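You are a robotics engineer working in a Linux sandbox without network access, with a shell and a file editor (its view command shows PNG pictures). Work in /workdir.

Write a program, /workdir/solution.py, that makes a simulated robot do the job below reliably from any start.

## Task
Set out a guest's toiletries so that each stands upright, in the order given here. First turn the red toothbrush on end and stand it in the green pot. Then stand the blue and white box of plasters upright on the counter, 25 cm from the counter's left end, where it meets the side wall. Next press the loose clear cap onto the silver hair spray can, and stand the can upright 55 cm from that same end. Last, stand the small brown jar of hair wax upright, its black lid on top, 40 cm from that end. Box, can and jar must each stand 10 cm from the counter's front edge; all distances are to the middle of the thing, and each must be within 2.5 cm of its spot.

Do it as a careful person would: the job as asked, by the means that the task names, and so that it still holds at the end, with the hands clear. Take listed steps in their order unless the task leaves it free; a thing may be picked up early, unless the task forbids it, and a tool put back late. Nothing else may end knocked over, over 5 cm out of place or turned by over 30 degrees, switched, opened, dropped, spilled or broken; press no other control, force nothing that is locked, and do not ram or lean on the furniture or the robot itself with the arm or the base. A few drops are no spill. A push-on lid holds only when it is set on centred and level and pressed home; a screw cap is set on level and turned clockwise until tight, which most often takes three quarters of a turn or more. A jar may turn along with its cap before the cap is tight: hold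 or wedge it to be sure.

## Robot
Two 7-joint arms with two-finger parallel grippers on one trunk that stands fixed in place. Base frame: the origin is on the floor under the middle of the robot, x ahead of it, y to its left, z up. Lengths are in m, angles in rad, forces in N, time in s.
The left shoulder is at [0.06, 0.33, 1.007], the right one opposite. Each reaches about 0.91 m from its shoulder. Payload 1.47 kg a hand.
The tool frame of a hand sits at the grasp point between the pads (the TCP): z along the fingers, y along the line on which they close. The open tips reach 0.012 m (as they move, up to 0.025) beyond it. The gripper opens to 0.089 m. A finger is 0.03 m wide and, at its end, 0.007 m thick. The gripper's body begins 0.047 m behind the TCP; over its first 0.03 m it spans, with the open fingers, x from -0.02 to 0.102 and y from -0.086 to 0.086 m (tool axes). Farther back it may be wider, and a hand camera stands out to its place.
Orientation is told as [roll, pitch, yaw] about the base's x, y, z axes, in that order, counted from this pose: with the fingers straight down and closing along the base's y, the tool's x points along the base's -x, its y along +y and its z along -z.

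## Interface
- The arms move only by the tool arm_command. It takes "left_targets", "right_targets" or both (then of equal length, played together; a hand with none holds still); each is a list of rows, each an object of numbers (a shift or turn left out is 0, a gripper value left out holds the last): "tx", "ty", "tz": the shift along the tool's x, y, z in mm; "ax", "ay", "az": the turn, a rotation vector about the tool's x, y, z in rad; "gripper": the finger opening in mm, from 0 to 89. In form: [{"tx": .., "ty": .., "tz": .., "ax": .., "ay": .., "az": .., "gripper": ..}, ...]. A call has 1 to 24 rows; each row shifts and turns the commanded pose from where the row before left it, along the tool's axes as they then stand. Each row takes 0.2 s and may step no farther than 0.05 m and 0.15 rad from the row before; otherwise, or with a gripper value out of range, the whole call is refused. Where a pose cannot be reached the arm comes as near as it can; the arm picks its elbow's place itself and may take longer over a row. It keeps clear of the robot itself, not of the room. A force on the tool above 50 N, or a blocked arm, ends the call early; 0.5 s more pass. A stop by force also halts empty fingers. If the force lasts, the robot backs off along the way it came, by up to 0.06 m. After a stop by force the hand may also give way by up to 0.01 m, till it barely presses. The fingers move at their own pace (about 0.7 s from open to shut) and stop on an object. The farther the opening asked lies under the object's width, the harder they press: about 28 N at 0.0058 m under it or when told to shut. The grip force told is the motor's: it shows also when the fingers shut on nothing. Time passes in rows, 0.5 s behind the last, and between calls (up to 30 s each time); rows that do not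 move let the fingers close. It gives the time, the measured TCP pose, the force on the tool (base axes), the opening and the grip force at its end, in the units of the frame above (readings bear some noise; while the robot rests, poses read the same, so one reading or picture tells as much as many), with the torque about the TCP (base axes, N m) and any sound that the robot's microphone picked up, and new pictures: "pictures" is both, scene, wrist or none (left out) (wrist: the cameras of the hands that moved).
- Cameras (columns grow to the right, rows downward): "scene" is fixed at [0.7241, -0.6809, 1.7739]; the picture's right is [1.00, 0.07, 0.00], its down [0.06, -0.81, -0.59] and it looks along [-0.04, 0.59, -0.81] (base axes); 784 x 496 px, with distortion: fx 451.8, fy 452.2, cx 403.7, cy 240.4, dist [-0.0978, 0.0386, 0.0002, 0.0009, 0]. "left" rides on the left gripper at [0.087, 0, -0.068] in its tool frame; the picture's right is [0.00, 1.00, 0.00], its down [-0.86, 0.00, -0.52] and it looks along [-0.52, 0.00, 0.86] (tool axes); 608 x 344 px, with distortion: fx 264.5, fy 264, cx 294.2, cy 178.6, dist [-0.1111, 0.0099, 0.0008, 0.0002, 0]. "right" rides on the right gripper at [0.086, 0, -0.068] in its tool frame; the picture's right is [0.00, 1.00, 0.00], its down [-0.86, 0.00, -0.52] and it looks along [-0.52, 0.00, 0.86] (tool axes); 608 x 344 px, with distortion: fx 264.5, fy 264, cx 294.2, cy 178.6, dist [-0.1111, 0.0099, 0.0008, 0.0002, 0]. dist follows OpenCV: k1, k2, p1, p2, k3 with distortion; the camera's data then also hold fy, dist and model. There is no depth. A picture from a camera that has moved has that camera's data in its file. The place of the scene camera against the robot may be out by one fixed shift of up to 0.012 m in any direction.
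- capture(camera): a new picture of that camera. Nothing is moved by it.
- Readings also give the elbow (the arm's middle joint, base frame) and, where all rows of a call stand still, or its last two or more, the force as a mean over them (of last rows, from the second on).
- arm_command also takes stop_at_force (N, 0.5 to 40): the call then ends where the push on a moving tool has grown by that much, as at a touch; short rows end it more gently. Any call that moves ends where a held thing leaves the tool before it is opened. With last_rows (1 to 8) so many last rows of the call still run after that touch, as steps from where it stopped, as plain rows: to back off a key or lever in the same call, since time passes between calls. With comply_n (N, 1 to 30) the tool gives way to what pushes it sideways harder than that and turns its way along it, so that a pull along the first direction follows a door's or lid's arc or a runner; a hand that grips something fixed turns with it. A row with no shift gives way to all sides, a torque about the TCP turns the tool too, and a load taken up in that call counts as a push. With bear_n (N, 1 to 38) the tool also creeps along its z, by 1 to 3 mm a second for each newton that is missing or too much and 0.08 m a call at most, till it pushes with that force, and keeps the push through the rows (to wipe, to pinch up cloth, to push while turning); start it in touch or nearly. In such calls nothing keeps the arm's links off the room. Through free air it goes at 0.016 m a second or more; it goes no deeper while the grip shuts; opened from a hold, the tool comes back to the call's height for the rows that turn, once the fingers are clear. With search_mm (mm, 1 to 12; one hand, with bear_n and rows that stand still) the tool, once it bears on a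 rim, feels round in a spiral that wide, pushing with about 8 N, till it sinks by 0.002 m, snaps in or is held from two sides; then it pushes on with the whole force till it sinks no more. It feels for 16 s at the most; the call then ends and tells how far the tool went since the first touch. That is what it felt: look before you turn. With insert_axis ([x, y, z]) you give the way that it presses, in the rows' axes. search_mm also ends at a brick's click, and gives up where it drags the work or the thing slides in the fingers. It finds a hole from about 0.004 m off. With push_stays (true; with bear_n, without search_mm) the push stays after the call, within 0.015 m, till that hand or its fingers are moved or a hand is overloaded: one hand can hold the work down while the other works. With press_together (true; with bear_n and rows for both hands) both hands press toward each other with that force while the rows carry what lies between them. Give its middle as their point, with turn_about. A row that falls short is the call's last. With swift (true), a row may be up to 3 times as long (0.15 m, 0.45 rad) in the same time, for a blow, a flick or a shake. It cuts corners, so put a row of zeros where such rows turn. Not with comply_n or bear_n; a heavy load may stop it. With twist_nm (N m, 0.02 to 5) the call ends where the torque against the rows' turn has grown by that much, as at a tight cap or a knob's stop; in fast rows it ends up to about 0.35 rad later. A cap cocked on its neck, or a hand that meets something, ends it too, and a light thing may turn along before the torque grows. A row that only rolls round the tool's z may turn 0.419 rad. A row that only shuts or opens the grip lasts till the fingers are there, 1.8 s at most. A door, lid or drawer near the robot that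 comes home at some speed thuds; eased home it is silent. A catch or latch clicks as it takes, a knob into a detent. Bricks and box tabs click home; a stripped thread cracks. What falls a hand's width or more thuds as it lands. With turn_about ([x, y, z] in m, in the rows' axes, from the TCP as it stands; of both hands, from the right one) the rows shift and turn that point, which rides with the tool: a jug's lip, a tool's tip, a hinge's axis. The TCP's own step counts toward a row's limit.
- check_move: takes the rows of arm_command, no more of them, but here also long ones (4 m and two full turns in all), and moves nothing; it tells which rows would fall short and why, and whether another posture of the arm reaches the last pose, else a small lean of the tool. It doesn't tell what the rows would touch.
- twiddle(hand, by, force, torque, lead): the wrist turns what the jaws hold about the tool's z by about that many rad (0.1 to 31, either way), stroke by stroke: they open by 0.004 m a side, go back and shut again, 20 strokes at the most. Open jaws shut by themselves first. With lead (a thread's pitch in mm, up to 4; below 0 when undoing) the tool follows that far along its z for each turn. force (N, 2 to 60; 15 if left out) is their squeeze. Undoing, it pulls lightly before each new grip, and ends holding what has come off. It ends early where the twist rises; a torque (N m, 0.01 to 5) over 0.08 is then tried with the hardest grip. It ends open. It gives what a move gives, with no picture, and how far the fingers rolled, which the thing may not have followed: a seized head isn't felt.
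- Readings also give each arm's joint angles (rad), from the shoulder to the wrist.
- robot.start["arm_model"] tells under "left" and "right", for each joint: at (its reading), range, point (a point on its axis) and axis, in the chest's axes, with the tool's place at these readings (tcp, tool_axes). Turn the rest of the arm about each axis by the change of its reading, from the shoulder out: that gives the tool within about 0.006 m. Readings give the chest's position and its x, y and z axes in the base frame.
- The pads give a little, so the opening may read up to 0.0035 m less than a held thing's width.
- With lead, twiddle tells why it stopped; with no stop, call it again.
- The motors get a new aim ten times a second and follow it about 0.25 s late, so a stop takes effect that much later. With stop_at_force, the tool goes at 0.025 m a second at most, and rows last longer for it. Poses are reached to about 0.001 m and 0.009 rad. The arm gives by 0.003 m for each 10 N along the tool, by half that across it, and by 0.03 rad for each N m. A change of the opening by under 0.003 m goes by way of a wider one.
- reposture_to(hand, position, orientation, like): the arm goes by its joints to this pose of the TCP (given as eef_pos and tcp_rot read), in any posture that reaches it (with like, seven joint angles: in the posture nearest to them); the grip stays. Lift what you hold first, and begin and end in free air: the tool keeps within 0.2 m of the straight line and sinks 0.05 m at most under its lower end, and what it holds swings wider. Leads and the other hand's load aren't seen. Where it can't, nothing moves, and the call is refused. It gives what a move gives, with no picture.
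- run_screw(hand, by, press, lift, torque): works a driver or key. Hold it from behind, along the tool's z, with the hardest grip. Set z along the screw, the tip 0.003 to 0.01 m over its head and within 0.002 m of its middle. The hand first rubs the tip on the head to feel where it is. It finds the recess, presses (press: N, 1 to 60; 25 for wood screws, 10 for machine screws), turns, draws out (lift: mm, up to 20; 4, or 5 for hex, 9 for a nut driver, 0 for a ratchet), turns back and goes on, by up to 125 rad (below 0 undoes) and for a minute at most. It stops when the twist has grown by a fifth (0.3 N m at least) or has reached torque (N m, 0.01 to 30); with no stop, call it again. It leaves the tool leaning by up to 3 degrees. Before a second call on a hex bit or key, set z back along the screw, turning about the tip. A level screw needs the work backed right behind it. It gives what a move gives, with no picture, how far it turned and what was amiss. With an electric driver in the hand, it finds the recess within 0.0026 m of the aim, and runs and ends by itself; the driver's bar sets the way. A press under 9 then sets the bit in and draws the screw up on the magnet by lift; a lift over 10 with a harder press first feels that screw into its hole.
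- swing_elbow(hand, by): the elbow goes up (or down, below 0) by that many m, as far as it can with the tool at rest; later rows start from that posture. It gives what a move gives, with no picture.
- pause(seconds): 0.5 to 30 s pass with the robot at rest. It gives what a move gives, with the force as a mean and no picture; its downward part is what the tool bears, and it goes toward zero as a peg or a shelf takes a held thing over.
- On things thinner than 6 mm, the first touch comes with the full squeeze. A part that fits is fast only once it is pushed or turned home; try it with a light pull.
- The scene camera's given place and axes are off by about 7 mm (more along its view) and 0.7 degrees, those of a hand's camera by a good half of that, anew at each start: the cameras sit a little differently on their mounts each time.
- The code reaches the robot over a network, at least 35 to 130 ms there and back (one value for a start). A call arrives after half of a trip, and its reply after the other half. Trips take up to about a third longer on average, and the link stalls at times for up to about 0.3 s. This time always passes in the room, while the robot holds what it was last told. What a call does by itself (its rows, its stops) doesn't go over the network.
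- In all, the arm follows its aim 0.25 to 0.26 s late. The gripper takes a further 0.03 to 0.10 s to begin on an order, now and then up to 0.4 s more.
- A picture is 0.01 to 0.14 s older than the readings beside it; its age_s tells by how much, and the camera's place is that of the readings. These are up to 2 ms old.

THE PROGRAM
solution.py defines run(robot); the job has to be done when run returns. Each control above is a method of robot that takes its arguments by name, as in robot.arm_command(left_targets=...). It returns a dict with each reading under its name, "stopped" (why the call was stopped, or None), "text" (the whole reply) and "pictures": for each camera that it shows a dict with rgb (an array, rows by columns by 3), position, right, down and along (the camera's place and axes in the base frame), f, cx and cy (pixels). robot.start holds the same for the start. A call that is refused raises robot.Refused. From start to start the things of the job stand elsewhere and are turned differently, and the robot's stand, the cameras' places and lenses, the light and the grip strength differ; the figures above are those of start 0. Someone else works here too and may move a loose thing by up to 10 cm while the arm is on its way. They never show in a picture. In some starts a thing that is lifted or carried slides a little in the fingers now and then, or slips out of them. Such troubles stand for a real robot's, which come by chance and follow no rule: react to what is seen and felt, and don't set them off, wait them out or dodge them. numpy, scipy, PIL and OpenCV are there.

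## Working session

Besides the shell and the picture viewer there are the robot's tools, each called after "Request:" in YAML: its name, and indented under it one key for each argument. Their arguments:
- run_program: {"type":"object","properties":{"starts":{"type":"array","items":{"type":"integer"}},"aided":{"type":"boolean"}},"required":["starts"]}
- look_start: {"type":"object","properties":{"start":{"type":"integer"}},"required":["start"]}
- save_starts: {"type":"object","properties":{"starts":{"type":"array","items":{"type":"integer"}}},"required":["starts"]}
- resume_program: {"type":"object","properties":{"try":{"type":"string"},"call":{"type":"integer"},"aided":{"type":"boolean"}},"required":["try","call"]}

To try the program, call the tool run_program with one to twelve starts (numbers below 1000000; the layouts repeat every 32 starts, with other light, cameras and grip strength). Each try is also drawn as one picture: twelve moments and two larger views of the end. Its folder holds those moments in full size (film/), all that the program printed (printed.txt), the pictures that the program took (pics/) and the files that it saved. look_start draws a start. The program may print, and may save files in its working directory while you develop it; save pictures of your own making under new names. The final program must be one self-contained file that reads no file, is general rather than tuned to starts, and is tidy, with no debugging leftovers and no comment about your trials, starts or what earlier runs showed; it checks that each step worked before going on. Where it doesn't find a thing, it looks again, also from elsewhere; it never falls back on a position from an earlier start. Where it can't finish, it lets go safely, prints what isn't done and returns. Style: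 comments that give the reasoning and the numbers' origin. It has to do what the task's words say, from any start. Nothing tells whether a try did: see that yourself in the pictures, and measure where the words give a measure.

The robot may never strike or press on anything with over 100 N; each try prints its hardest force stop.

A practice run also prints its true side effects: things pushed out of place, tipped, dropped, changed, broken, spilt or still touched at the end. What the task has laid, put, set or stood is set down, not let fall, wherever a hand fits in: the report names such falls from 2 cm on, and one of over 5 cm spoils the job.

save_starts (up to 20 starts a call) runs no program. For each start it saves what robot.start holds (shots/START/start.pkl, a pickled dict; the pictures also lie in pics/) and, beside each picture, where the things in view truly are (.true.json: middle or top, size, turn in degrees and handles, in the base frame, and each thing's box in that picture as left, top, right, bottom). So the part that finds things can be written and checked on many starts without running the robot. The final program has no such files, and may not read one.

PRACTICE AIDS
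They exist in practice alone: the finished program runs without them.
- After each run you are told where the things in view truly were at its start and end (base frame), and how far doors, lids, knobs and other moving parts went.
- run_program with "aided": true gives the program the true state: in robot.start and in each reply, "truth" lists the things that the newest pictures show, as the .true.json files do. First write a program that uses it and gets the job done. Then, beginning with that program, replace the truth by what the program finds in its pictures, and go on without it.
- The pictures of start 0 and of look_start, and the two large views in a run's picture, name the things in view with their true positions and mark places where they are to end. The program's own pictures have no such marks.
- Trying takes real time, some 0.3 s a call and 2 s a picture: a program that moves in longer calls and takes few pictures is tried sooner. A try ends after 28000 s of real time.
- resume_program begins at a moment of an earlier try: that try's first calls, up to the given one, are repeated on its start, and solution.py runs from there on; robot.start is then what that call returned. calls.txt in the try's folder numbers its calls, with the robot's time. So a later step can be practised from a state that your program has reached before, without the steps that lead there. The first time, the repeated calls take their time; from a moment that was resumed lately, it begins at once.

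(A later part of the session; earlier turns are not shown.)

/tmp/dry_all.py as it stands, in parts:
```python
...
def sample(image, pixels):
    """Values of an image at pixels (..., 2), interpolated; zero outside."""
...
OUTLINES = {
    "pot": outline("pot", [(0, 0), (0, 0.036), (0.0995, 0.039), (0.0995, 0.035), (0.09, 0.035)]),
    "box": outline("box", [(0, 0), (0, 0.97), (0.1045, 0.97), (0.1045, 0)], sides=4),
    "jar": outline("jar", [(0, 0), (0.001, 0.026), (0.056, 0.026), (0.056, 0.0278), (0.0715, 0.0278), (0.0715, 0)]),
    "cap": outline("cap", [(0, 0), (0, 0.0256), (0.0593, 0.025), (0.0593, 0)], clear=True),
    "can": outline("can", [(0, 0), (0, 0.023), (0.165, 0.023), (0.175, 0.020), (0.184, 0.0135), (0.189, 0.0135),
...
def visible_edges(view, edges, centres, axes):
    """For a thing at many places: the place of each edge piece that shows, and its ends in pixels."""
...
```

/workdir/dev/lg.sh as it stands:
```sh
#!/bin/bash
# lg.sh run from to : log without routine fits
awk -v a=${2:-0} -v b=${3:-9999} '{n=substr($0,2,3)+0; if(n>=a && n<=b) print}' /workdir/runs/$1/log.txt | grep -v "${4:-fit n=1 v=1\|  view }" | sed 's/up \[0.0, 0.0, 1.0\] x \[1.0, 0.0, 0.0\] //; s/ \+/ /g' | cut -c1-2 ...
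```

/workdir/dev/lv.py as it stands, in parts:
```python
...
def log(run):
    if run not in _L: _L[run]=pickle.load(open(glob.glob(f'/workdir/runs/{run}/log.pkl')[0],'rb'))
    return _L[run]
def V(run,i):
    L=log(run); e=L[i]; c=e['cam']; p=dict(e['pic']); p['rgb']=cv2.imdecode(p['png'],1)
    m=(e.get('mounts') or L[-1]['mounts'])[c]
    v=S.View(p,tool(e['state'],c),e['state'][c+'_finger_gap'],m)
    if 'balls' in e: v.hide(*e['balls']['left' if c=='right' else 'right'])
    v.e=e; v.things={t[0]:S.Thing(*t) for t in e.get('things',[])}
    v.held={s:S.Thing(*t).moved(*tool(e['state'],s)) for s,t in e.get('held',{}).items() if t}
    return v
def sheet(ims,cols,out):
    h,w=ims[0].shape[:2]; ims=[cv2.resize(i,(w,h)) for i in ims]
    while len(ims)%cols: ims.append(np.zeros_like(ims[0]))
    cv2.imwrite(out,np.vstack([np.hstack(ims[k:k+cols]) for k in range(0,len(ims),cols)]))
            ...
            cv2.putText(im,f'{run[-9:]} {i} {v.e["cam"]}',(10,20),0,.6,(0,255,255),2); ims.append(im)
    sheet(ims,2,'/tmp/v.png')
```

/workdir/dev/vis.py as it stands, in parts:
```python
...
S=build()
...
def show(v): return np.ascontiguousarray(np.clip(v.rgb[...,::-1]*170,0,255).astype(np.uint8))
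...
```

Request:
run_program:
  starts: [63,41,47,49,50,51,52,53,54,55]
  aided: true

```text
start 63: the program ran to its end; ended at 327 s after 173 calls; force stops 0; side effects: none; picture: runs/014_start63/film.png
truly, at the start (base frame, m): toothbrush middle [0.401, -0.127, 0.824], turned 95.0 degrees; toothbrush pot top [0.541, -0.156, 0.822], turned -124.0 degrees; box of plasters middle [0.582, 0.486, 0.868], turned -40.0 degrees; short counter top [0.765, 0.27, 0.816], turned -90.0 degrees; hair spray can middle [0.535, 0.011, 0.91], turned -137.0 degrees; hair wax tin middle [0.58, 0.18, 0.85], turned -90.0 degrees; spray button middle [0.535, 0.011, 1.013], slid to -0.0 (shut 0.0, open 0.003); toothbrush pot middle [0.541, -0.156, 0.866], turned -124.0 degrees; wax tin lid middle [0.58, 0.18, 0.88], turned -90.0 degrees; hair spray cap middle [0.58, 0.28, 0.846], turned -90.0 degrees
truly, at the end (base frame, m): toothbrush middle [0.553, -0.133, 0.915], turned 62.0 degrees; toothbrush pot top [0.541, -0.156, 0.822], turned -124.0 degrees; box of plasters middle [0.483, 0.334, 0.868], turned -90.0 degrees; short counter top [0.765, 0.27, 0.816], turned -90.0 degrees; hair spray can middle [0.483, 0.032, 0.91], turned -136.0 degrees; hair wax tin middle [0.482, 0.181, 0.85], turned -90.0 degrees; spray button middle [0.483, 0.032, 1.013], slid to -0.0 (shut 0.0, open 0.003); hair spray cap middle [0.483, 0.032, 0.997], turned -149.0 degrees; wax tin lid middle [0.482, 0.181, 0.88], turned -90.0 degrees; nail brush middle [0.73, 0.18, 0.833], turned -5.0 degrees; sponge middle [0.73, 0.07, 0.832]
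truly, parts that move: spray button slides from 0 (shut) to 3 (open) mm: -0 at the start, -0 to -0 on the way, -0 at the end; left cupboard door turns from 0 (shut) to 95 (open) degrees: 0 at the start, 0 to 0 on the way, 0 at the end; soap pump slides from 0 (shut) to 15 (open) mm: -0 at the start, -0 to -0 on the way, -0 at the end; top towel drawer slides from 0 (shut) to 400 (open) mm: 0 at the start, 0 to 0 on the way, 0 at the end; second towel drawer slides from 0 (shut) to 400 (open) mm: 0 at the start, 0 to 0 on the way, 0 at the end
Starting anew, as the box has moved.
Done: the toothbrush stands in the pot, and box, capped can and jar stand on their spots.
['missing capped']

start 41: the program ran to its end; ended at 307 s after 151 calls; force stops 0; side effects: none; picture: runs/014_start41/film.png
truly, at the start (base frame, m): toothbrush middle [0.498, -0.327, 0.824], turned -74.0 degrees; toothbrush pot top [0.613, -0.361, 0.822], turned -141.0 degrees; box of plasters middle [0.482, 0.391, 0.868], turned -40.0 degrees; short counter top [0.815, 0.17, 0.816], turned -90.0 degrees; hair spray can middle [0.606, -0.11, 0.91], turned -179.0 degrees; hair wax tin middle [0.63, 0.08, 0.85], turned -90.0 degrees; spray button middle [0.606, -0.11, 1.013], slid to -0.0 (shut 0.0, open 0.003); wax tin lid middle [0.63, 0.08, 0.88], turned -90.0 degrees; hair spray cap middle [0.63, 0.18, 0.846], turned -90.0 degrees
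truly, at the end (base frame, m): toothbrush middle [0.624, -0.384, 0.915], turned -59.0 degrees; toothbrush pot top [0.613, -0.361, 0.822], turned -141.0 degrees; box of plasters middle [0.529, 0.235, 0.868], turned -90.0 degrees; short counter top [0.815, 0.17, 0.816], turned -90.0 degrees; hair spray can middle [0.528, -0.066, 0.91], turned -179.0 degrees; hair wax tin middle [0.529, 0.082, 0.85], turned -90.0 degrees; spray button middle [0.528, -0.066, 1.013], slid to -0.0 (shut 0.0, open 0.003); hair spray cap middle [0.528, -0.066, 0.997], turned -90.0 degrees; wax tin lid middle [0.529, 0.082, 0.88], turned -90.0 degrees; nail brush middle [0.78, 0.08, 0.833], turned -5.0 degrees; sponge middle [0.78, -0.03, 0.832]; toothbrush pot middle [0.613, -0.361, 0.866], turned -141.0 degrees
truly, parts that move: spray button slides from 0 (shut) to 3 (open) mm: -0 at the start, -0 to -0 on the way, -0 at the end; left cupboard door turns from 0 (shut) to 95 (open) degrees: 0 at the start, 0 to 0 on the way, 0 at the end; soap pump slides from 0 (shut) to 15 (open) mm: -0 at the start, -0 to -0 on the way, -0 at the end; top towel drawer slides from 0 (shut) to 400 (open) mm: 0 at the start, 0 to 0 on the way, 0 at the end; second towel drawer slides from 0 (shut) to 400 (open) mm: 0 at the start, 0 to 0 on the way, 0 at the end
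Starting anew, as the cap is not where it was.
Done: the toothbrush stands in the pot, and box, capped can and jar stand on their spots.
['missing cap']

start 47: the program ran to its end; ended at 224 s after 122 calls; force stops 0; side effects: none; picture: runs/014_start47/film.png
truly, at the start (base frame, m): toothbrush middle [0.552, -0.143, 0.824], turned -152.0 degrees; toothbrush pot top [0.516, -0.31, 0.822], turned -89.0 degrees; box of plasters middle [0.45, 0.177, 0.868], turned -40.0 degrees; short counter top [0.765, 0.22, 0.816], turned -90.0 degrees; hair spray can middle [0.497, 0.071, 0.91], turned -19.0 degrees; hair wax tin middle [0.58, 0.13, 0.85], turned -90.0 degrees; spray button middle [0.497, 0.071, 1.013], slid to -0.0 (shut 0.0, open 0.003); toothbrush pot middle [0.516, -0.31, 0.866], turned -89.0 degrees; wax tin lid middle [0.58, 0.13, 0.88], turned -90.0 degrees; hair spray cap middle [0.58, 0.23, 0.846], turned -90.0 degrees
truly, at the end (base frame, m): toothbrush middle [0.528, -0.333, 0.914], turned -58.0 degrees; toothbrush pot top [0.516, -0.31, 0.822], turned -89.0 degrees; box of plasters middle [0.481, 0.284, 0.868], turned -90.0 degrees; short counter top [0.765, 0.22, 0.816], turned -90.0 degrees; hair spray can middle [0.479, -0.017, 0.91], turned -19.0 degrees; hair wax tin middle [0.479, 0.134, 0.85], turned -75.0 degrees; spray button middle [0.479, -0.017, 1.013], slid to -0.0 (shut 0.0, open 0.003); hair spray cap middle [0.479, -0.017, 0.997], turned -120.0 degrees; wax tin lid middle [0.479, 0.134, 0.88], turned -75.0 degrees; toothbrush pot middle [0.516, -0.31, 0.866], turned -89.0 degrees; nail brush middle [0.73, 0.13, 0.833], turned -5.0 degrees; sponge middle [0.73, 0.02, 0.832]
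truly, parts that move: spray button slides from 0 (shut) to 3 (open) mm: -0 at the start, -0 to -0 on the way, -0 at the end; left cupboard door turns from 0 (shut) to 95 (open) degrees: 0 at the start, 0 to 0 on the way, 0 at the end; soap pump slides from 0 (shut) to 15 (open) mm: -0 at the start, -0 to -0 on the way, -0 at the end; top towel drawer slides from 0 (shut) to 400 (open) mm: 0 at the start, 0 to 0 on the way, 0 at the end; second towel drawer slides from 0 (shut) to 400 (open) mm: 0 at the start, 0 to 0 on the way, 0 at the end
Done: the toothbrush stands in the pot, and box, capped can and jar stand on their spots.

start 49: the program ran to its end; ended at 254 s after 128 calls; force stops 0; side effects: none; picture: runs/014_start49/film.png
truly, at the start (base frame, m): toothbrush middle [0.47, -0.318, 0.824], turned -175.0 degrees; toothbrush pot top [0.553, -0.206, 0.822], turned 160.0 degrees; box of plasters middle [0.498, 0.451, 0.868], turned -40.0 degrees; short counter top [0.765, 0.22, 0.816], turned -90.0 degrees; hair spray can middle [0.632, 0.013, 0.91], turned 93.0 degrees; hair wax tin middle [0.58, 0.13, 0.85], turned -90.0 degrees; spray button middle [0.632, 0.013, 1.013], slid to -0.0 (shut 0.0, open 0.003); wax tin lid middle [0.58, 0.13, 0.88], turned -90.0 degrees; hair spray cap middle [0.58, 0.23, 0.846], turned -90.0 degrees
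truly, at the end (base frame, m): toothbrush middle [0.567, -0.185, 0.915], turned 68.0 degrees; toothbrush pot top [0.553, -0.206, 0.822], turned 160.0 degrees; box of plasters middle [0.48, 0.276, 0.868], turned -90.0 degrees; short counter top [0.765, 0.22, 0.816], turned -90.0 degrees; hair spray can middle [0.48, -0.022, 0.91], turned 94.0 degrees; hair wax tin middle [0.48, 0.129, 0.85], turned -90.0 degrees; spray button middle [0.48, -0.022, 1.013], slid to -0.0 (shut 0.0, open 0.003); hair spray cap middle [0.48, -0.022, 0.997], turned -74.0 degrees; wax tin lid middle [0.48, 0.129, 0.88], turned -90.0 degrees; nail brush middle [0.73, 0.13, 0.833], turned -5.0 degrees; sponge middle [0.73, 0.02, 0.832]
truly, parts that move: spray button slides from 0 (shut) to 3 (open) mm: -0 at the start, -0 to -0 on the way, -0 at the end; left cupboard door turns from 0 (shut) to 95 (open) degrees: 0 at the start, 0 to 0 on the way, 0 at the end; soap pump slides from 0 (shut) to 15 (open) mm: -0 at the start, -0 to -0 on the way, -0 at the end; top towel drawer slides from 0 (shut) to 400 (open) mm: 0 at the start, 0 to 0 on the way, 0 at the end; second towel drawer slides from 0 (shut) to 400 (open) mm: 0 at the start, 0 to 0 on the way, 0 at the end; spray bottle trigger turns from 0 (shut) to 20 (open) degrees: -0 at the start, -0 to -0 on the way, -0 at the end
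Done: the toothbrush stands in the pot, and box, capped can and jar stand on their spots.
['missing brush']

start 50: the program ran to its end; ended at 221 s after 120 calls; force stops 0; side effects: none; picture: runs/014_start50/film.png
truly, at the start (base frame, m): toothbrush middle [0.573, -0.249, 0.824], turned -148.0 degrees; box of plasters middle [0.551, 0.391, 0.868], turned -40.0 degrees; short counter top [0.815, 0.27, 0.816], turned -90.0 degrees; hair spray can middle [0.452, 0.028, 0.91], turned -80.0 degrees; hair wax tin middle [0.63, 0.18, 0.85], turned -90.0 degrees; spray button middle [0.452, 0.028, 1.013], slid to -0.0 (shut 0.0, open 0.003); toothbrush pot middle [0.609, -0.096, 0.866], turned -145.0 degrees; wax tin lid middle [0.63, 0.18, 0.88], turned -90.0 degrees; hair spray cap middle [0.63, 0.28, 0.846], turned -90.0 degrees
truly, at the end (base frame, m): toothbrush middle [0.617, -0.072, 0.915], turned 75.0 degrees; toothbrush pot top [0.609, -0.096, 0.822], turned -145.0 degrees; box of plasters middle [0.532, 0.338, 0.868], turned -90.0 degrees; short counter top [0.815, 0.27, 0.816], turned -90.0 degrees; hair spray can middle [0.529, 0.034, 0.91], turned -79.0 degrees; hair wax tin middle [0.532, 0.186, 0.85], turned -90.0 degrees; spray button middle [0.529, 0.034, 1.013], slid to -0.0 (shut 0.0, open 0.003); hair spray cap middle [0.529, 0.034, 0.997], turned -178.0 degrees; wax tin lid middle [0.532, 0.186, 0.88], turned -90.0 degrees; nail brush middle [0.78, 0.18, 0.833], turned -5.0 degrees; toothbrush pot middle [0.609, -0.096, 0.866], turned -145.0 degrees; sponge middle [0.78, 0.07, 0.832]
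truly, parts that move: spray button slides from 0 (shut) to 3 (open) mm: -0 at the start, -0 to -0 on the way, -0 at the end; left cupboard door turns from 0 (shut) to 95 (open) degrees: 0 at the start, 0 to 0 on the way, 0 at the end; soap pump slides from 0 (shut) to 15 (open) mm: -0 at the start, -0 to -0 on the way, -0 at the end; top towel drawer slides from 0 (shut) to 400 (open) mm: 0 at the start, 0 to 0 on the way, 0 at the end; second towel drawer slides from 0 (shut) to 400 (open) mm: 0 at the start, 0 to 0 on the way, 0 at the end
Done: the toothbrush stands in the pot, and box, capped can and jar stand on their spots.

start 51: the program ran to its end; ended at 245 s after 126 calls; force stops 0; side effects: none; picture: runs/014_start51/film.png
truly, at the start (base frame, m): toothbrush middle [0.533, -0.362, 0.824], turned 119.0 degrees; toothbrush pot top [0.595, -0.191, 0.822], turned -157.0 degrees; box of plasters middle [0.54, 0.501, 0.868], turned -40.0 degrees; short counter top [0.765, 0.27, 0.816], turned -90.0 degrees; hair spray can middle [0.527, 0.082, 0.91], turned 70.0 degrees; hair wax tin middle [0.58, 0.18, 0.85], turned -90.0 degrees; spray button middle [0.527, 0.082, 1.013], slid to -0.0 (shut 0.0, open 0.003); toothbrush pot middle [0.595, -0.191, 0.866], turned -157.0 degrees; wax tin lid middle [0.58, 0.18, 0.88], turned -90.0 degrees; hair spray cap middle [0.58, 0.28, 0.846], turned -90.0 degrees
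truly, at the end (base frame, m): toothbrush middle [0.596, -0.166, 0.915], turned 92.0 degrees; toothbrush pot top [0.595, -0.191, 0.822], turned -157.0 degrees; box of plasters middle [0.48, 0.332, 0.868], turned -90.0 degrees; short counter top [0.765, 0.27, 0.816], turned -90.0 degrees; hair spray can middle [0.483, 0.034, 0.91], turned 70.0 degrees; hair wax tin middle [0.482, 0.183, 0.85], turned -90.0 degrees; spray button middle [0.483, 0.034, 1.013], slid to -0.0 (shut 0.0, open 0.003); hair spray cap middle [0.483, 0.034, 0.997], turned 15.0 degrees; wax tin lid middle [0.482, 0.183, 0.88], turned -90.0 degrees; nail brush middle [0.73, 0.18, 0.833], turned -5.0 degrees; sponge middle [0.73, 0.07, 0.832]
truly, parts that move: spray button slides from 0 (shut) to 3 (open) mm: -0 at the start, -0 to -0 on the way, -0 at the end; left cupboard door turns from 0 (shut) to 95 (open) degrees: 0 at the start, 0 to 0 on the way, 0 at the end; drain stopper slides from 0 (shut) to 11 (open) mm: -0 at the start, -0 to -0 on the way, -0 at the end; soap pump slides from 0 (shut) to 15 (open) mm: -0 at the start, -0 to -0 on the way, -0 at the end; top towel drawer slides from 0 (shut) to 400 (open) mm: 0 at the start, 0 to 0 on the way, 0 at the end; second towel drawer slides from 0 (shut) to 400 (open) mm: 0 at the start, 0 to 0 on the way, 0 at the end
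Done: the toothbrush stands in the pot, and box, capped can and jar stand on their spots.

start 52: the program ran to its end; ended at 225 s after 124 calls; force stops 0; side effects: none; picture: runs/014_start52/film.png
truly, at the start (base frame, m): toothbrush middle [0.474, -0.263, 0.824], turned 114.0 degrees; toothbrush pot top [0.601, -0.283, 0.822], turned 57.0 degrees; box of plasters middle [0.416, 0.337, 0.868], turned -40.0 degrees; short counter top [0.765, 0.22, 0.816], turned -90.0 degrees; hair spray can middle [0.432, -0.004, 0.91], turned -139.0 degrees; hair wax tin middle [0.58, 0.13, 0.85], turned -90.0 degrees; spray button middle [0.432, -0.004, 1.013], slid to -0.0 (shut 0.0, open 0.003); wax tin lid middle [0.58, 0.13, 0.88], turned -90.0 degrees; hair spray cap middle [0.58, 0.23, 0.846], turned -90.0 degrees
truly, at the end (base frame, m): toothbrush middle [0.621, -0.267, 0.915], turned 46.0 degrees; toothbrush pot top [0.601, -0.283, 0.822], turned 57.0 degrees; box of plasters middle [0.478, 0.288, 0.868], turned -90.0 degrees; short counter top [0.765, 0.22, 0.816], turned -90.0 degrees; hair spray can middle [0.48, -0.018, 0.91], turned -138.0 degrees; hair wax tin middle [0.48, 0.134, 0.85], turned -90.0 degrees; spray button middle [0.48, -0.018, 1.013], slid to -0.0 (shut 0.0, open 0.003); hair spray cap middle [0.48, -0.018, 0.997], turned -179.0 degrees; wax tin lid middle [0.48, 0.134, 0.88], turned -90.0 degrees; nail brush middle [0.73, 0.13, 0.833], turned -5.0 degrees; sponge middle [0.73, 0.02, 0.832]
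truly, parts that move: spray button slides from 0 (shut) to 3 (open) mm: -0 at the start, -0 to -0 on the way, -0 at the end; left cupboard door turns from 0 (shut) to 95 (open) degrees: 0 at the start, 0 to 0 on the way, 0 at the end; soap pump slides from 0 (shut) to 15 (open) mm: -0 at the start, -0 to -0 on the way, -0 at the end; drain stopper slides from 0 (shut) to 11 (open) mm: -0 at the start, -0 to -0 on the way, -0 at the end; top towel drawer slides from 0 (shut) to 400 (open) mm: 0 at the start, 0 to 0 on the way, 0 at the end; second towel drawer slides from 0 (shut) to 400 (open) mm: 0 at the start, 0 to 0 on the way, 0 at the end
Done: the toothbrush stands in the pot, and box, capped can and jar stand on their spots.

start 53: the program ran to its end; ended at 249 s after 126 calls; force stops 0; side effects: none; picture: runs/014_start53/film.png
truly, at the start (base frame, m): toothbrush middle [0.442, -0.184, 0.824], turned -65.0 degrees; toothbrush pot top [0.568, -0.051, 0.822], turned 175.0 degrees; box of plasters middle [0.504, 0.253, 0.868], turned -40.0 degrees; short counter top [0.765, 0.27, 0.816], turned -90.0 degrees; hair spray can middle [0.51, 0.033, 0.91], turned -167.0 degrees; hair wax tin middle [0.58, 0.18, 0.85], turned -90.0 degrees; spray button middle [0.51, 0.033, 1.013], slid to -0.0 (shut 0.0, open 0.003); toothbrush pot middle [0.568, -0.051, 0.866], turned 175.0 degrees; wax tin lid middle [0.58, 0.18, 0.88], turned -90.0 degrees; hair spray cap middle [0.58, 0.28, 0.846], turned -90.0 degrees
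truly, at the end (base frame, m): toothbrush middle [0.566, -0.033, 0.905], turned 107.0 degrees; toothbrush pot top [0.568, -0.051, 0.822], turned 175.0 degrees; box of plasters middle [0.481, 0.332, 0.868], turned -90.0 degrees; short counter top [0.765, 0.27, 0.816], turned -90.0 degrees; hair spray can middle [0.479, 0.033, 0.91], turned -167.0 degrees; hair wax tin middle [0.485, 0.181, 0.85], turned -91.0 degrees; spray button middle [0.479, 0.033, 1.013], slid to -0.0 (shut 0.0, open 0.003); hair spray cap middle [0.479, 0.033, 0.997], turned -44.0 degrees; wax tin lid middle [0.485, 0.181, 0.88], turned -91.0 degrees; toothbrush pot middle [0.568, -0.051, 0.866], turned 175.0 degrees; nail brush middle [0.73, 0.18, 0.833], turned -5.0 degrees; sponge middle [0.73, 0.07, 0.832]
truly, parts that move: spray button slides from 0 (shut) to 3 (open) mm: -0 at the start, -0 to -0 on the way, -0 at the end; left cupboard door turns from 0 (shut) to 95 (open) degrees: 0 at the start, 0 to 0 on the way, 0 at the end; soap pump slides from 0 (shut) to 15 (open) mm: -0 at the start, -0 to -0 on the way, -0 at the end; top towel drawer slides from 0 (shut) to 400 (open) mm: 0 at the start, 0 to 0 on the way, 0 at the end; second towel drawer slides from 0 (shut) to 400 (open) mm: 0 at the start, 0 to 0 on the way, 0 at the end
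Done: the toothbrush stands in the pot, and box, capped can and jar stand on their spots.

start 54: the program ran to its end; ended at 363 s after 183 calls; force stops 0; side effects: none; picture: runs/014_start54/film.png
truly, at the start (base frame, m): toothbrush middle [0.467, -0.377, 0.824], turned 78.0 degrees; toothbrush pot top [0.564, -0.278, 0.822], turned 101.0 degrees; box of plasters middle [0.527, 0.397, 0.868], turned -40.0 degrees; short counter top [0.715, 0.22, 0.816], turned -90.0 degrees; hair spray can middle [0.433, -0.054, 0.91], turned 82.0 degrees; hair wax tin middle [0.53, 0.13, 0.85], turned -90.0 degrees; spray button middle [0.433, -0.054, 1.013], slid to -0.0 (shut 0.0, open 0.003); wax tin lid middle [0.53, 0.13, 0.88], turned -90.0 degrees; hair spray cap middle [0.53, 0.23, 0.846], turned -90.0 degrees; nail brush middle [0.68, 0.13, 0.833], turned -5.0 degrees; toothbrush pot middle [0.564, -0.278, 0.866], turned 101.0 degrees
truly, at the end (base frame, m): toothbrush middle [0.571, -0.253, 0.916], turned 84.0 degrees; toothbrush pot top [0.564, -0.278, 0.822], turned 101.0 degrees; box of plasters middle [0.431, 0.286, 0.868], turned -90.0 degrees; short counter top [0.715, 0.22, 0.816], turned -90.0 degrees; hair spray can middle [0.428, -0.02, 0.91], turned 81.0 degrees; hair wax tin middle [0.429, 0.131, 0.85], turned -105.0 degrees; spray button middle [0.428, -0.02, 1.013], slid to -0.0 (shut 0.0, open 0.003); hair spray cap middle [0.428, -0.02, 0.997], turned 175.0 degrees; wax tin lid middle [0.429, 0.131, 0.88], turned -105.0 degrees; nail brush middle [0.68, 0.13, 0.833], turned -5.0 degrees; sponge middle [0.68, 0.02, 0.832]; toothbrush pot middle [0.564, -0.278, 0.866], turned 101.0 degrees
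truly, parts that move: spray button slides from 0 (shut) to 3 (open) mm: -0 at the start, -0 to -0 on the way, -0 at the end; left cupboard door turns from 0 (shut) to 95 (open) degrees: 0 at the start, 0 to 0 on the way, 0 at the end; drain stopper slides from 0 (shut) to 11 (open) mm: -0 at the start, -0 to -0 on the way, -0 at the end; soap pump slides from 0 (shut) to 15 (open) mm: -0 at the start, -0 to -0 on the way, -0 at the end; top towel drawer slides from 0 (shut) to 400 (open) mm: 0 at the start, 0 to 0 on the way, 0 at the end; second towel drawer slides from 0 (shut) to 400 (open) mm: 0 at the start, 0 to 0 on the way, 0 at the end
Starting anew, as the cap does not hold on the can.
Starting anew, as the cap does not come to rest over its place.
Done: the toothbrush stands in the pot, and box, capped can and jar stand on their spots.

start 55: the program ran to its end; ended at 232 s after 124 calls; force stops 0; side effects: none; picture: runs/014_start55/film.png
truly, at the start (base frame, m): toothbrush middle [0.331, -0.076, 0.824], turned 107.0 degrees; toothbrush pot top [0.498, -0.16, 0.822], turned -79.0 degrees; box of plasters middle [0.579, 0.479, 0.868], turned -40.0 degrees; short counter top [0.665, 0.22, 0.816], turned -90.0 degrees; hair spray can middle [0.396, 0.142, 0.91], turned -107.0 degrees; hair wax tin middle [0.48, 0.13, 0.85], turned -90.0 degrees; spray button middle [0.396, 0.142, 1.013], slid to -0.0 (shut 0.0, open 0.003); toothbrush pot middle [0.498, -0.16, 0.866], turned -79.0 degrees; hair spray cap middle [0.48, 0.23, 0.846], turned -90.0 degrees; wax tin lid middle [0.48, 0.13, 0.88], turned -90.0 degrees; face cloth middle [0.665, 0.328, 0.82]; sponge middle [0.63, 0.02, 0.832]; nail brush middle [0.63, 0.13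, 0.833], turned -5.0 degrees
truly, at the end (base frame, m): toothbrush middle [0.515, -0.179, 0.916], turned -42.0 degrees; box of plasters middle [0.382, 0.279, 0.868], turned 90.0 degrees; short counter top [0.665, 0.22, 0.816], turned -90.0 degrees; hair spray can middle [0.38, -0.02, 0.91], turned -107.0 degrees; hair wax tin middle [0.38, 0.132, 0.85], turned -75.0 degrees; spray button middle [0.38, -0.02, 1.013], slid to -0.0 (shut 0.0, open 0.003); hair spray cap middle [0.38, -0.02, 0.997], turned -90.0 degrees; wax tin lid middle [0.38, 0.132, 0.88], turned -75.0 degrees; nail brush middle [0.63, 0.13, 0.833], turned -5.0 degrees; sponge middle [0.63, 0.02, 0.832]; toothbrush pot middle [0.498, -0.16, 0.866], turned -79.0 degrees
truly, parts that move: spray button slides from 0 (shut) to 3 (open) mm: -0 at the start, -0 to -0 on the way, -0 at the end; top towel drawer slides from 0 (shut) to 400 (open) mm: 0 at the start, 0 to 0 on the way, 0 at the end; soap pump slides from 0 (shut) to 15 (open) mm: -0 at the start, -0 to -0 on the way, -0 at the end; shower gel bottle flip lid turns from 0 (shut) to 150 (open) degrees: -0 at the start, -0 to -0 on the way, -0 at the end; conditioner bottle flip lid turns from 0 (shut) to 150 (open) degrees: -0 at the start, -0 to -0 on the way, -0 at the end; cream cleaner flip lid turns from 0 (shut) to 150 (open) degrees: -0 at the start, -0 to -0 on the way, -0 at the end
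Done: the toothbrush stands in the pot, and box, capped can and jar stand on their spots.
```

```bash
cd /workdir/dev && grep -H '!!' ../runs/014*/log.txt | sed 's/..\/runs\/014_start//; s/\/log.txt//' | cut -c1-200; echo; grep -H 'carried to\|inhand' ../runs/014*/log.txt | sed 's/..\/runs\/014_start//; s/\/log.txt//; s/carried to \[[^]]*\]//; s/ yaw [-0-9.]*//g; s/ \+/ /g' | python -c "
import sys,re
for l in sys.stdin:
    m=re.findall(r'err \[([^]]*)\]',l); v=[[float(x) for x in e.split(',')] for e in m]
    if 'capped' in l: v=[[a,b,c-11] for a,b,c in v]
    if any(max(map(abs,e))>(5.5 if 'box' in l else 3.5) for e in v) or ('inhand' in l and 'shift [0.0, 0.0, 0.0]' not in l): print(l.strip()[:170])
"
```

```text
41:[ 88  171.9] !! TROUBLE the cap is not where it was
41:[ 88  171.9] !! find missing {'cap'}
49:[  8   17.5] !! find missing {'brush'}
54:[ 92  192.4] !! TROUBLE the cap does not hold on the can
54:[112  227.5] !! TROUBLE the cap does not come to rest over its place
63:[104  195.6] !! TROUBLE the box has moved
63:[115  227.9] !! TROUBLE the capped did not come down on its place
63:[120  242.6] !! find missing {'capped'}

41:[ 57 119.0] 0.0252 0.9s box err [0.1, -18.0, 13.4] tilt 0
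49:[ 36 84.9] inhand s=0.56 shift [-4.8, 0.0, 2.6] turn 0.000 | old err [0.9, 1.3, -0.6] tilt 80 | new err [2.6, 4.2, 3.7] tilt 80
49:[ 37 86.7] 0.0092 2.3s brush err [2.1, 4.2, 4.6] tilt 80
51:[ 83 170.7] inhand s=0.11 shift [1.9, -0.0, -2.6] turn 0.000 | old err [-0.2, -0.3, 0.1] tilt 0 | new err [-1.8, -1.2, 2.7] tilt 0
52:[ 30 64.3] inhand s=0.53 shift [-6.8, -0.0, 2.4] turn 0.000 | old err [0.3, -0.2, -8.2] tilt 80 | new err [2.8, 2.3, -1.9] tilt 80
53:[ 33 80.6] inhand s=0.45 shift [-0.2, -0.0, 4.7] turn 0.000 | old err [-0.2, 1.1, -2.1] tilt 80 | new err [-1.4, 5.6, -2.7] tilt 80
53:[ 34 82.5] 0.0096 2.6s brush err [-1.0, 5.3, -2.9] tilt 80
53:[ 83 176.2] inhand s=0.23 shift [0.6, 0.0, -3.6] turn 0.000 | old err [0.4, -0.1, -2.4] tilt 0 | new err [0.9, -0.3, 1.2] tilt 0
53:[115 221.7] 0.0557 1.1s jar err [-5.6, 1.3, 17.7] tilt 0
54:[ 30 71.4] inhand s=0.63 shift [-7.1, 0.0, 0.7] turn 0.000 | old err [0.6, 0.5, -7.0] tilt 80 | new err [1.1, 2.4, -0.1] tilt 80
54:[ 82 169.3] inhand s=0.21 shift [-8.9, 0.0, -1.8] turn 0.330 | old err [0.4, 0.2, -12.6] tilt 0 | new err [8.1, 4.6, -10.7] tilt 0
54:[ 86 175.6] inhand s=0.12 shift [1.2, 0.0, -5.2] turn 0.000 | old err [10.4, 5.7, -6.5] tilt 19 | new err [7.9, 4.3, -2.0] tilt 19
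54:[ 87 177.7] 0.0509 3.9s cap err [8.0, 4.7, -1.8] tilt 19
54:[ 95 195.6] inhand s=0.15 shift [-16.0, -0.0, 22.2] turn 0.199 | old err [7.5, 4.6, -8.1] tilt 19 | new err [27.2, 15.8, -23.5] tilt 19
54:[100 205.0] inhand s=0.17 shift [5.9, 0.0, -11.1] turn 0.400 | old err [31.0, 17.8, -16.2] tilt 31 | new err [21.6, 12.5, -9.8] tilt 31
54:[104 212.6] inhand s=0.15 shift [-1.6, -0.0, -8.3] turn -0.894 | old err [24.1, 13.6, 0.8] tilt 54 | new err [19.1, 10.7, 6.9] tilt 54
54:[108 220.7] inhand s=0.13 shift [17.4, 0.0, -13.4] turn 0.000 | old err [16.1, 9.3, -13.1] tilt 3 | new err [0.3, 0.3, -0.7] tilt 3
54:[112 227.5] inhand s=0.11 shift [-22.6, -0.0, -15.5] turn 0.000 | old err [0.4, 0.3, 0.2] tilt 3 | new err [19.2, 11.1, 16.9] tilt 3
54:[117 245.2] 0.0509 2.0s cap err [18.9, 10.9, 16.8] tilt 1
55:[ 77 158.1] inhand s=0.21 shift [0.1, -0.0, -5.0] turn 0.127 | old err [0.5, -0.9, 0.2] tilt 0 | new err [0.4, -0.9, 5.2] tilt 0
55:[ 81 163.6] inhand s=0.18 shift [0.6, 0.0, 1.0] turn -0.058 | old err [-0.4, 0.5, 4.6] tilt 7 | new err [-0.5, 1.0, 3.6] tilt 7
63:[ 28 61.0] inhand s=0.66 shift [-7.7, -0.0, 2.9] turn -0.000 | old err [1.2, 2.3, 0.8] tilt 80 | new err [2.0, 3.6, -7.3] tilt 80
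63:[ 29 62.6] 0.0095 1.3s brush err [2.2, 2.5, -7.5] tilt 80
63:[ 76 140.5] inhand s=0.16 shift [6.3, -0.0, 9.0] turn -0.367 | old err [-0.8, -1.3, 0.2] tilt 0 | new err [-6.2, -4.4, -8.8] tilt 0
63:[ 79 146.0] inhand s=0.29 shift [-7.1, 0.0, -9.5] turn 0.389 | old err [-5.2, -9.5, -5.5] tilt 21 | new err [-0.1, -0.9, 0.7] tilt 21
63:[113 222.7] 0.0561 1.5s capped err [17.0, 419.5, 27.6] tilt 0
```

```bash
cd /workdir/dev && ./lg.sh 014_start54 78 125 'fit n=1 v=1 .* \(pot\|jar\|box\)\|  view ' | cut -c1-200 | head -60
```

```text
[ 80 169.3] feel 6 False short of aim [-0.8, -0.6, -1.7] F [-0.2, 0.2, -0.7] gap 0.0509
[ 82 169.3] fit n=1 v=1 d=0.57 s=0.39 can [435.6, -52.8, 918.5] err [2.6, 1.2, 8.5] tilt 0 yaw 82.0
[ 82 169.3] fit n=1 v=1 d=0.26 s=0.32 can [433.6, -53.7, 918.5] err [0.6, 0.3, 8.5] tilt 0 yaw 82.0
[ 82 169.3] fit n=675 v=1 d=0.26 s=0.32 can [433.8, -53.7, 918.5] err [0.8, 0.3, 8.5] tilt 0 yaw 82.0
[ 82 169.3] inhand s=0.21 shift [-8.9, 0.0, -1.8] turn 0.330 | old err [0.4, 0.2, -12.6] tilt 0 yaw -177.0 | new err [8.1, 4.6, -10.7] tilt 0 yaw -177.0
[ 84 175.6] feel 6 False short of aim [-0.4, -0.6, -1.7] F [-0.1, -1.0, 0.4] gap 0.0509
[ 86 175.6] fit n=1 v=1 d=0.57 s=0.39 can [435.7, -52.7, 918.5] err [2.7, 1.3, 8.5] tilt 0 yaw 82.0
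[ 86 175.6] fit n=1 v=1 d=0.24 s=0.31 can [432.9, -54.2, 918.5] err [-0.1, -0.2, 8.5] tilt 0 yaw 82.0
[ 86 175.6] fit n=675 v=1 d=0.24 s=0.31 can [432.8, -54.2, 918.5] err [-0.2, -0.2, 8.5] tilt 0 yaw 82.0
[ 86 175.6] inhand s=0.12 shift [1.2, 0.0, -5.2] turn 0.000 | old err [10.4, 5.7, -6.5] tilt 19 yaw -179.0 | new err [7.9, 4.3, -2.0] tilt 19 yaw -179.0
[ 87 177.7] carried to [0.42, -0.06, 1.0, 3.67, -0.33, 0.0] 0.0509 3.9s cap err [8.0, 4.7, -1.8] tilt 19 yaw -179.0
[ 88 182.7] feel 3 True short of aim [-0.1, -0.7, 31.2] F [0.5, 0.3, 0.1] gap 0.0509
[ 89 186.3] feel 16 True short of aim [0.1, -0.7, 21.2] F [-0.1, 0.2, -0.2] gap 0.0509
[ 91 189.8] load -0.0
[ 92 192.4] !! TROUBLE the cap does not hold on the can
[ 93 195.6] feel 6 False short of aim [-0.4, -0.5, -0.2] F [0.1, -1.0, -1.3] gap 0.0509
[ 95 195.6] fit n=1 v=1 d=0.57 s=0.36 can [439.2, -56.8, 918.5] err [0.2, -9.8, 8.5] tilt 0 yaw 81.0
[ 95 195.6] fit n=1 v=1 d=0.24 s=0.33 can [438.6, -47.2, 918.5] err [-0.4, -0.2, 8.5] tilt 0 yaw 81.0
[ 95 195.6] fit n=675 v=1 d=0.24 s=0.33 can [438.8, -47.2, 918.5] err [-0.2, -0.2, 8.5] tilt 0 yaw 81.0
[ 95 195.6] inhand s=0.15 shift [-16.0, -0.0, 22.2] turn 0.199 | old err [7.5, 4.6, -8.1] tilt 19 yaw -179.0 | new err [27.2, 15.8, -23.5] tilt 19 yaw -179.0
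[ 98 205.0] feel 6 False short of aim [-0.8, -0.9, -0.5] F [0.7, 0.7, 0.0] gap 0.0509
[100 205.0] fit n=1 v=1 d=0.58 s=0.39 can [441.5, -46.3, 918.5] err [2.5, 0.7, 8.5] tilt 0 yaw 81.0
[100 205.0] fit n=1 v=1 d=0.24 s=0.32 can [438.7, -47.4, 918.5] err [-0.3, -0.4, 8.5] tilt 0 yaw 81.0
[100 205.0] fit n=702 v=1 d=0.24 s=0.32 can [438.9, -47.3, 918.5] err [-0.1, -0.3, 8.5] tilt 0 yaw 81.0
[100 205.0] inhand s=0.17 shift [5.9, 0.0, -11.1] turn 0.400 | old err [31.0, 17.8, -16.2] tilt 31 yaw 179.0 | new err [21.6, 12.5, -9.8] tilt 31 yaw 179.0
[102 212.6] feel 6 False short of aim [-0.7, -0.9, -0.4] F [0.8, -0.9, -0.9] gap 0.0509
[104 212.6] fit n=1 v=1 d=0.58 s=0.38 can [441.7, -46.1, 918.5] err [2.7, 0.9, 8.5] tilt 0 yaw 81.0
[104 212.6] fit n=1 v=1 d=0.19 s=0.15 can [437.1, -48.2, 918.5] err [-1.9, -1.2, 8.5] tilt 0 yaw 81.0
[104 212.6] fit n=702 v=1 d=0.19 s=0.15 can [437.0, -48.2, 918.5] err [-2.0, -1.2, 8.5] tilt 0 yaw 81.0
[104 212.6] inhand s=0.15 shift [-1.6, -0.0, -8.3] turn -0.894 | old err [24.1, 13.6, 0.8] tilt 54 yaw 169.0 | new err [19.1, 10.7, 6.9] tilt 54 yaw 169.0
[106 220.7] feel 6 False short of aim [-0.7, -0.3, -1.3] F [0.4, -0.1, -0.5] gap 0.0509
[108 220.7] fit n=1 v=1 d=0.58 s=0.39 can [441.7, -46.1, 918.5] err [2.7, 0.9, 8.5] tilt 0 yaw 81.0
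[108 220.7] fit n=1 v=1 d=0.26 s=0.30 can [441.2, -46.0, 918.5] err [2.2, 1.0, 8.5] tilt 0 yaw 81.0
[108 220.7] fit n=702 v=1 d=0.26 s=0.30 can [441.2, -45.8, 918.5] err [2.2, 1.2, 8.5] tilt 0 yaw 81.0
[108 220.7] inhand s=0.13 shift [17.4, 0.0, -13.4] turn 0.000 | old err [16.1, 9.3, -13.1] tilt 3 yaw -178.0 | new err [0.3, 0.3, -0.7] tilt 3 yaw -178.0
[110 227.5] feel 6 False short of aim [-0.8, -0.7, -0.9] F [0.6, 0.4, 1.0] gap 0.0509
[112 227.5] fit n=1 v=1 d=0.58 s=0.39 can [441.6, -46.2, 918.5] err [2.6, 0.8, 8.5] tilt 0 yaw 81.0
[112 227.5] fit n=1 v=1 d=0.24 s=0.32 can [440.5, -46.5, 918.5] err [1.5, 0.5, 8.5] tilt 0 yaw 81.0
[112 227.5] fit n=702 v=1 d=0.24 s=0.32 can [440.4, -46.5, 918.5] err [1.4, 0.5, 8.5] tilt 0 yaw 81.0
[112 227.5] inhand s=0.11 shift [-22.6, -0.0, -15.5] turn 0.000 | old err [0.4, 0.3, 0.2] tilt 3 yaw -178.0 | new err [19.2, 11.1, 16.9] tilt 3 yaw -178.0
[112 227.5] !! TROUBLE the cap does not come to rest over its place
[114 243.8] feel 6 True short of aim [-0.3, 1.4, 1.8] F [0.0, -1.3, 0.3] gap 0.0509
[117 245.2] carried to [0.39, -0.17, 0.83, 3.67, -0.05, 0.0] 0.0509 2.0s cap err [18.9, 10.9, 16.8] tilt 1 yaw -178.0
[118 247.6] feel 2.5 True short of aim [-0.5, 0.9, 47.0] F [0.5, -0.3, -0.1] gap 0.0509
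[119 248.7] let go cap [408.4, -158.2, 863.3] up [-0.01, -0.01, 1.0] x [1.0, 0.0, 0.01] err [18.4, 10.8, 17.3] tilt 0 yaw -177.0
[122 250.7] fit n=1 v=1 d=0.52 s=0.26 cap [393.6, -169.1, 846.0] up [-0.0, 0.0, 1.0] x [1.0, 0.0, -0.0] err [3.6, -0.1, 0.0] tilt 0 yaw -177.0
[122 250.7] fit n=572 v=1 d=0.52 s=0.31 cap [391.4, -169.1, 846.0] up [-0.0, 0.0, 1.0] x [1.0, 0.0, -0.0] err [1.4, -0.1, 0.0] tilt 0 yaw -177.0
[122 250.7] fit n=729 v=1 d=0.29 s=0.27 pot [569.8, -280.0, 866.0] err [5.8, -2.0, 0.0] tilt 0 yaw 101.0
[122 250.7] fit n=1 v=1 d=0.17 s=0.44 cap [390.3, -168.6, 846.0] up [-0.0, 0.0, 1.0] x [1.0, 0.0, -0.0] err [0.3, 0.4, 0.0] tilt 0 yaw -177.0
[122 250.7] fit n=554 v=1 d=0.17 s=0.44 cap [390.3, -168.6, 846.0] up [-0.0, 0.0, 1.0] x [1.0, 0.0, -0.0] err [0.3, 0.4, 0.0] tilt 0 yaw -177.0
[124 261.4] plan_pick right cap [0.39, -0.17, 0.86, -1.83, 0.0, 0.0] 5.4s
```

```bash
cd /workdir/dev && python - <<'E'
from lv import *
ims=[]
for run in ['014_start54','014_start63','014_start55','014_start51','014_start53','013_start46','014_start41','014_start50']:
    L=log(run); idx=[i for i,e in enumerate(L) if any(t and t[0]=='cap' for t in e.get('held',{}).values())]
    v=V(run,idx[0]); im=show(v); z=2; im=cv2.resize(im[90:400,265:495],None,fx=z,fy=z,interpolation=cv2.INTER_CUBIC)
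    for t in v.held.values():
        t=S.replace(t,centre=np.array(v.e['truth']['hair spray cap']['centre'])); _,a,b=S.visible_edges(v,S.OUTLINES['cap'],t.centre[None],t.axes[None])
        for p in (a+b)/2: cv2.circle(im,tuple(np.round((p-[265,90]+.5)*z-.5).astype(int)),1,(0,255,255) if S.sample(v.shown,p[None])[0]>.5 else (255,0,0),-1)
    ims.append(im)
sheet(ims,4,'/tmp/v.png')
E
```

```text
(no output)
```

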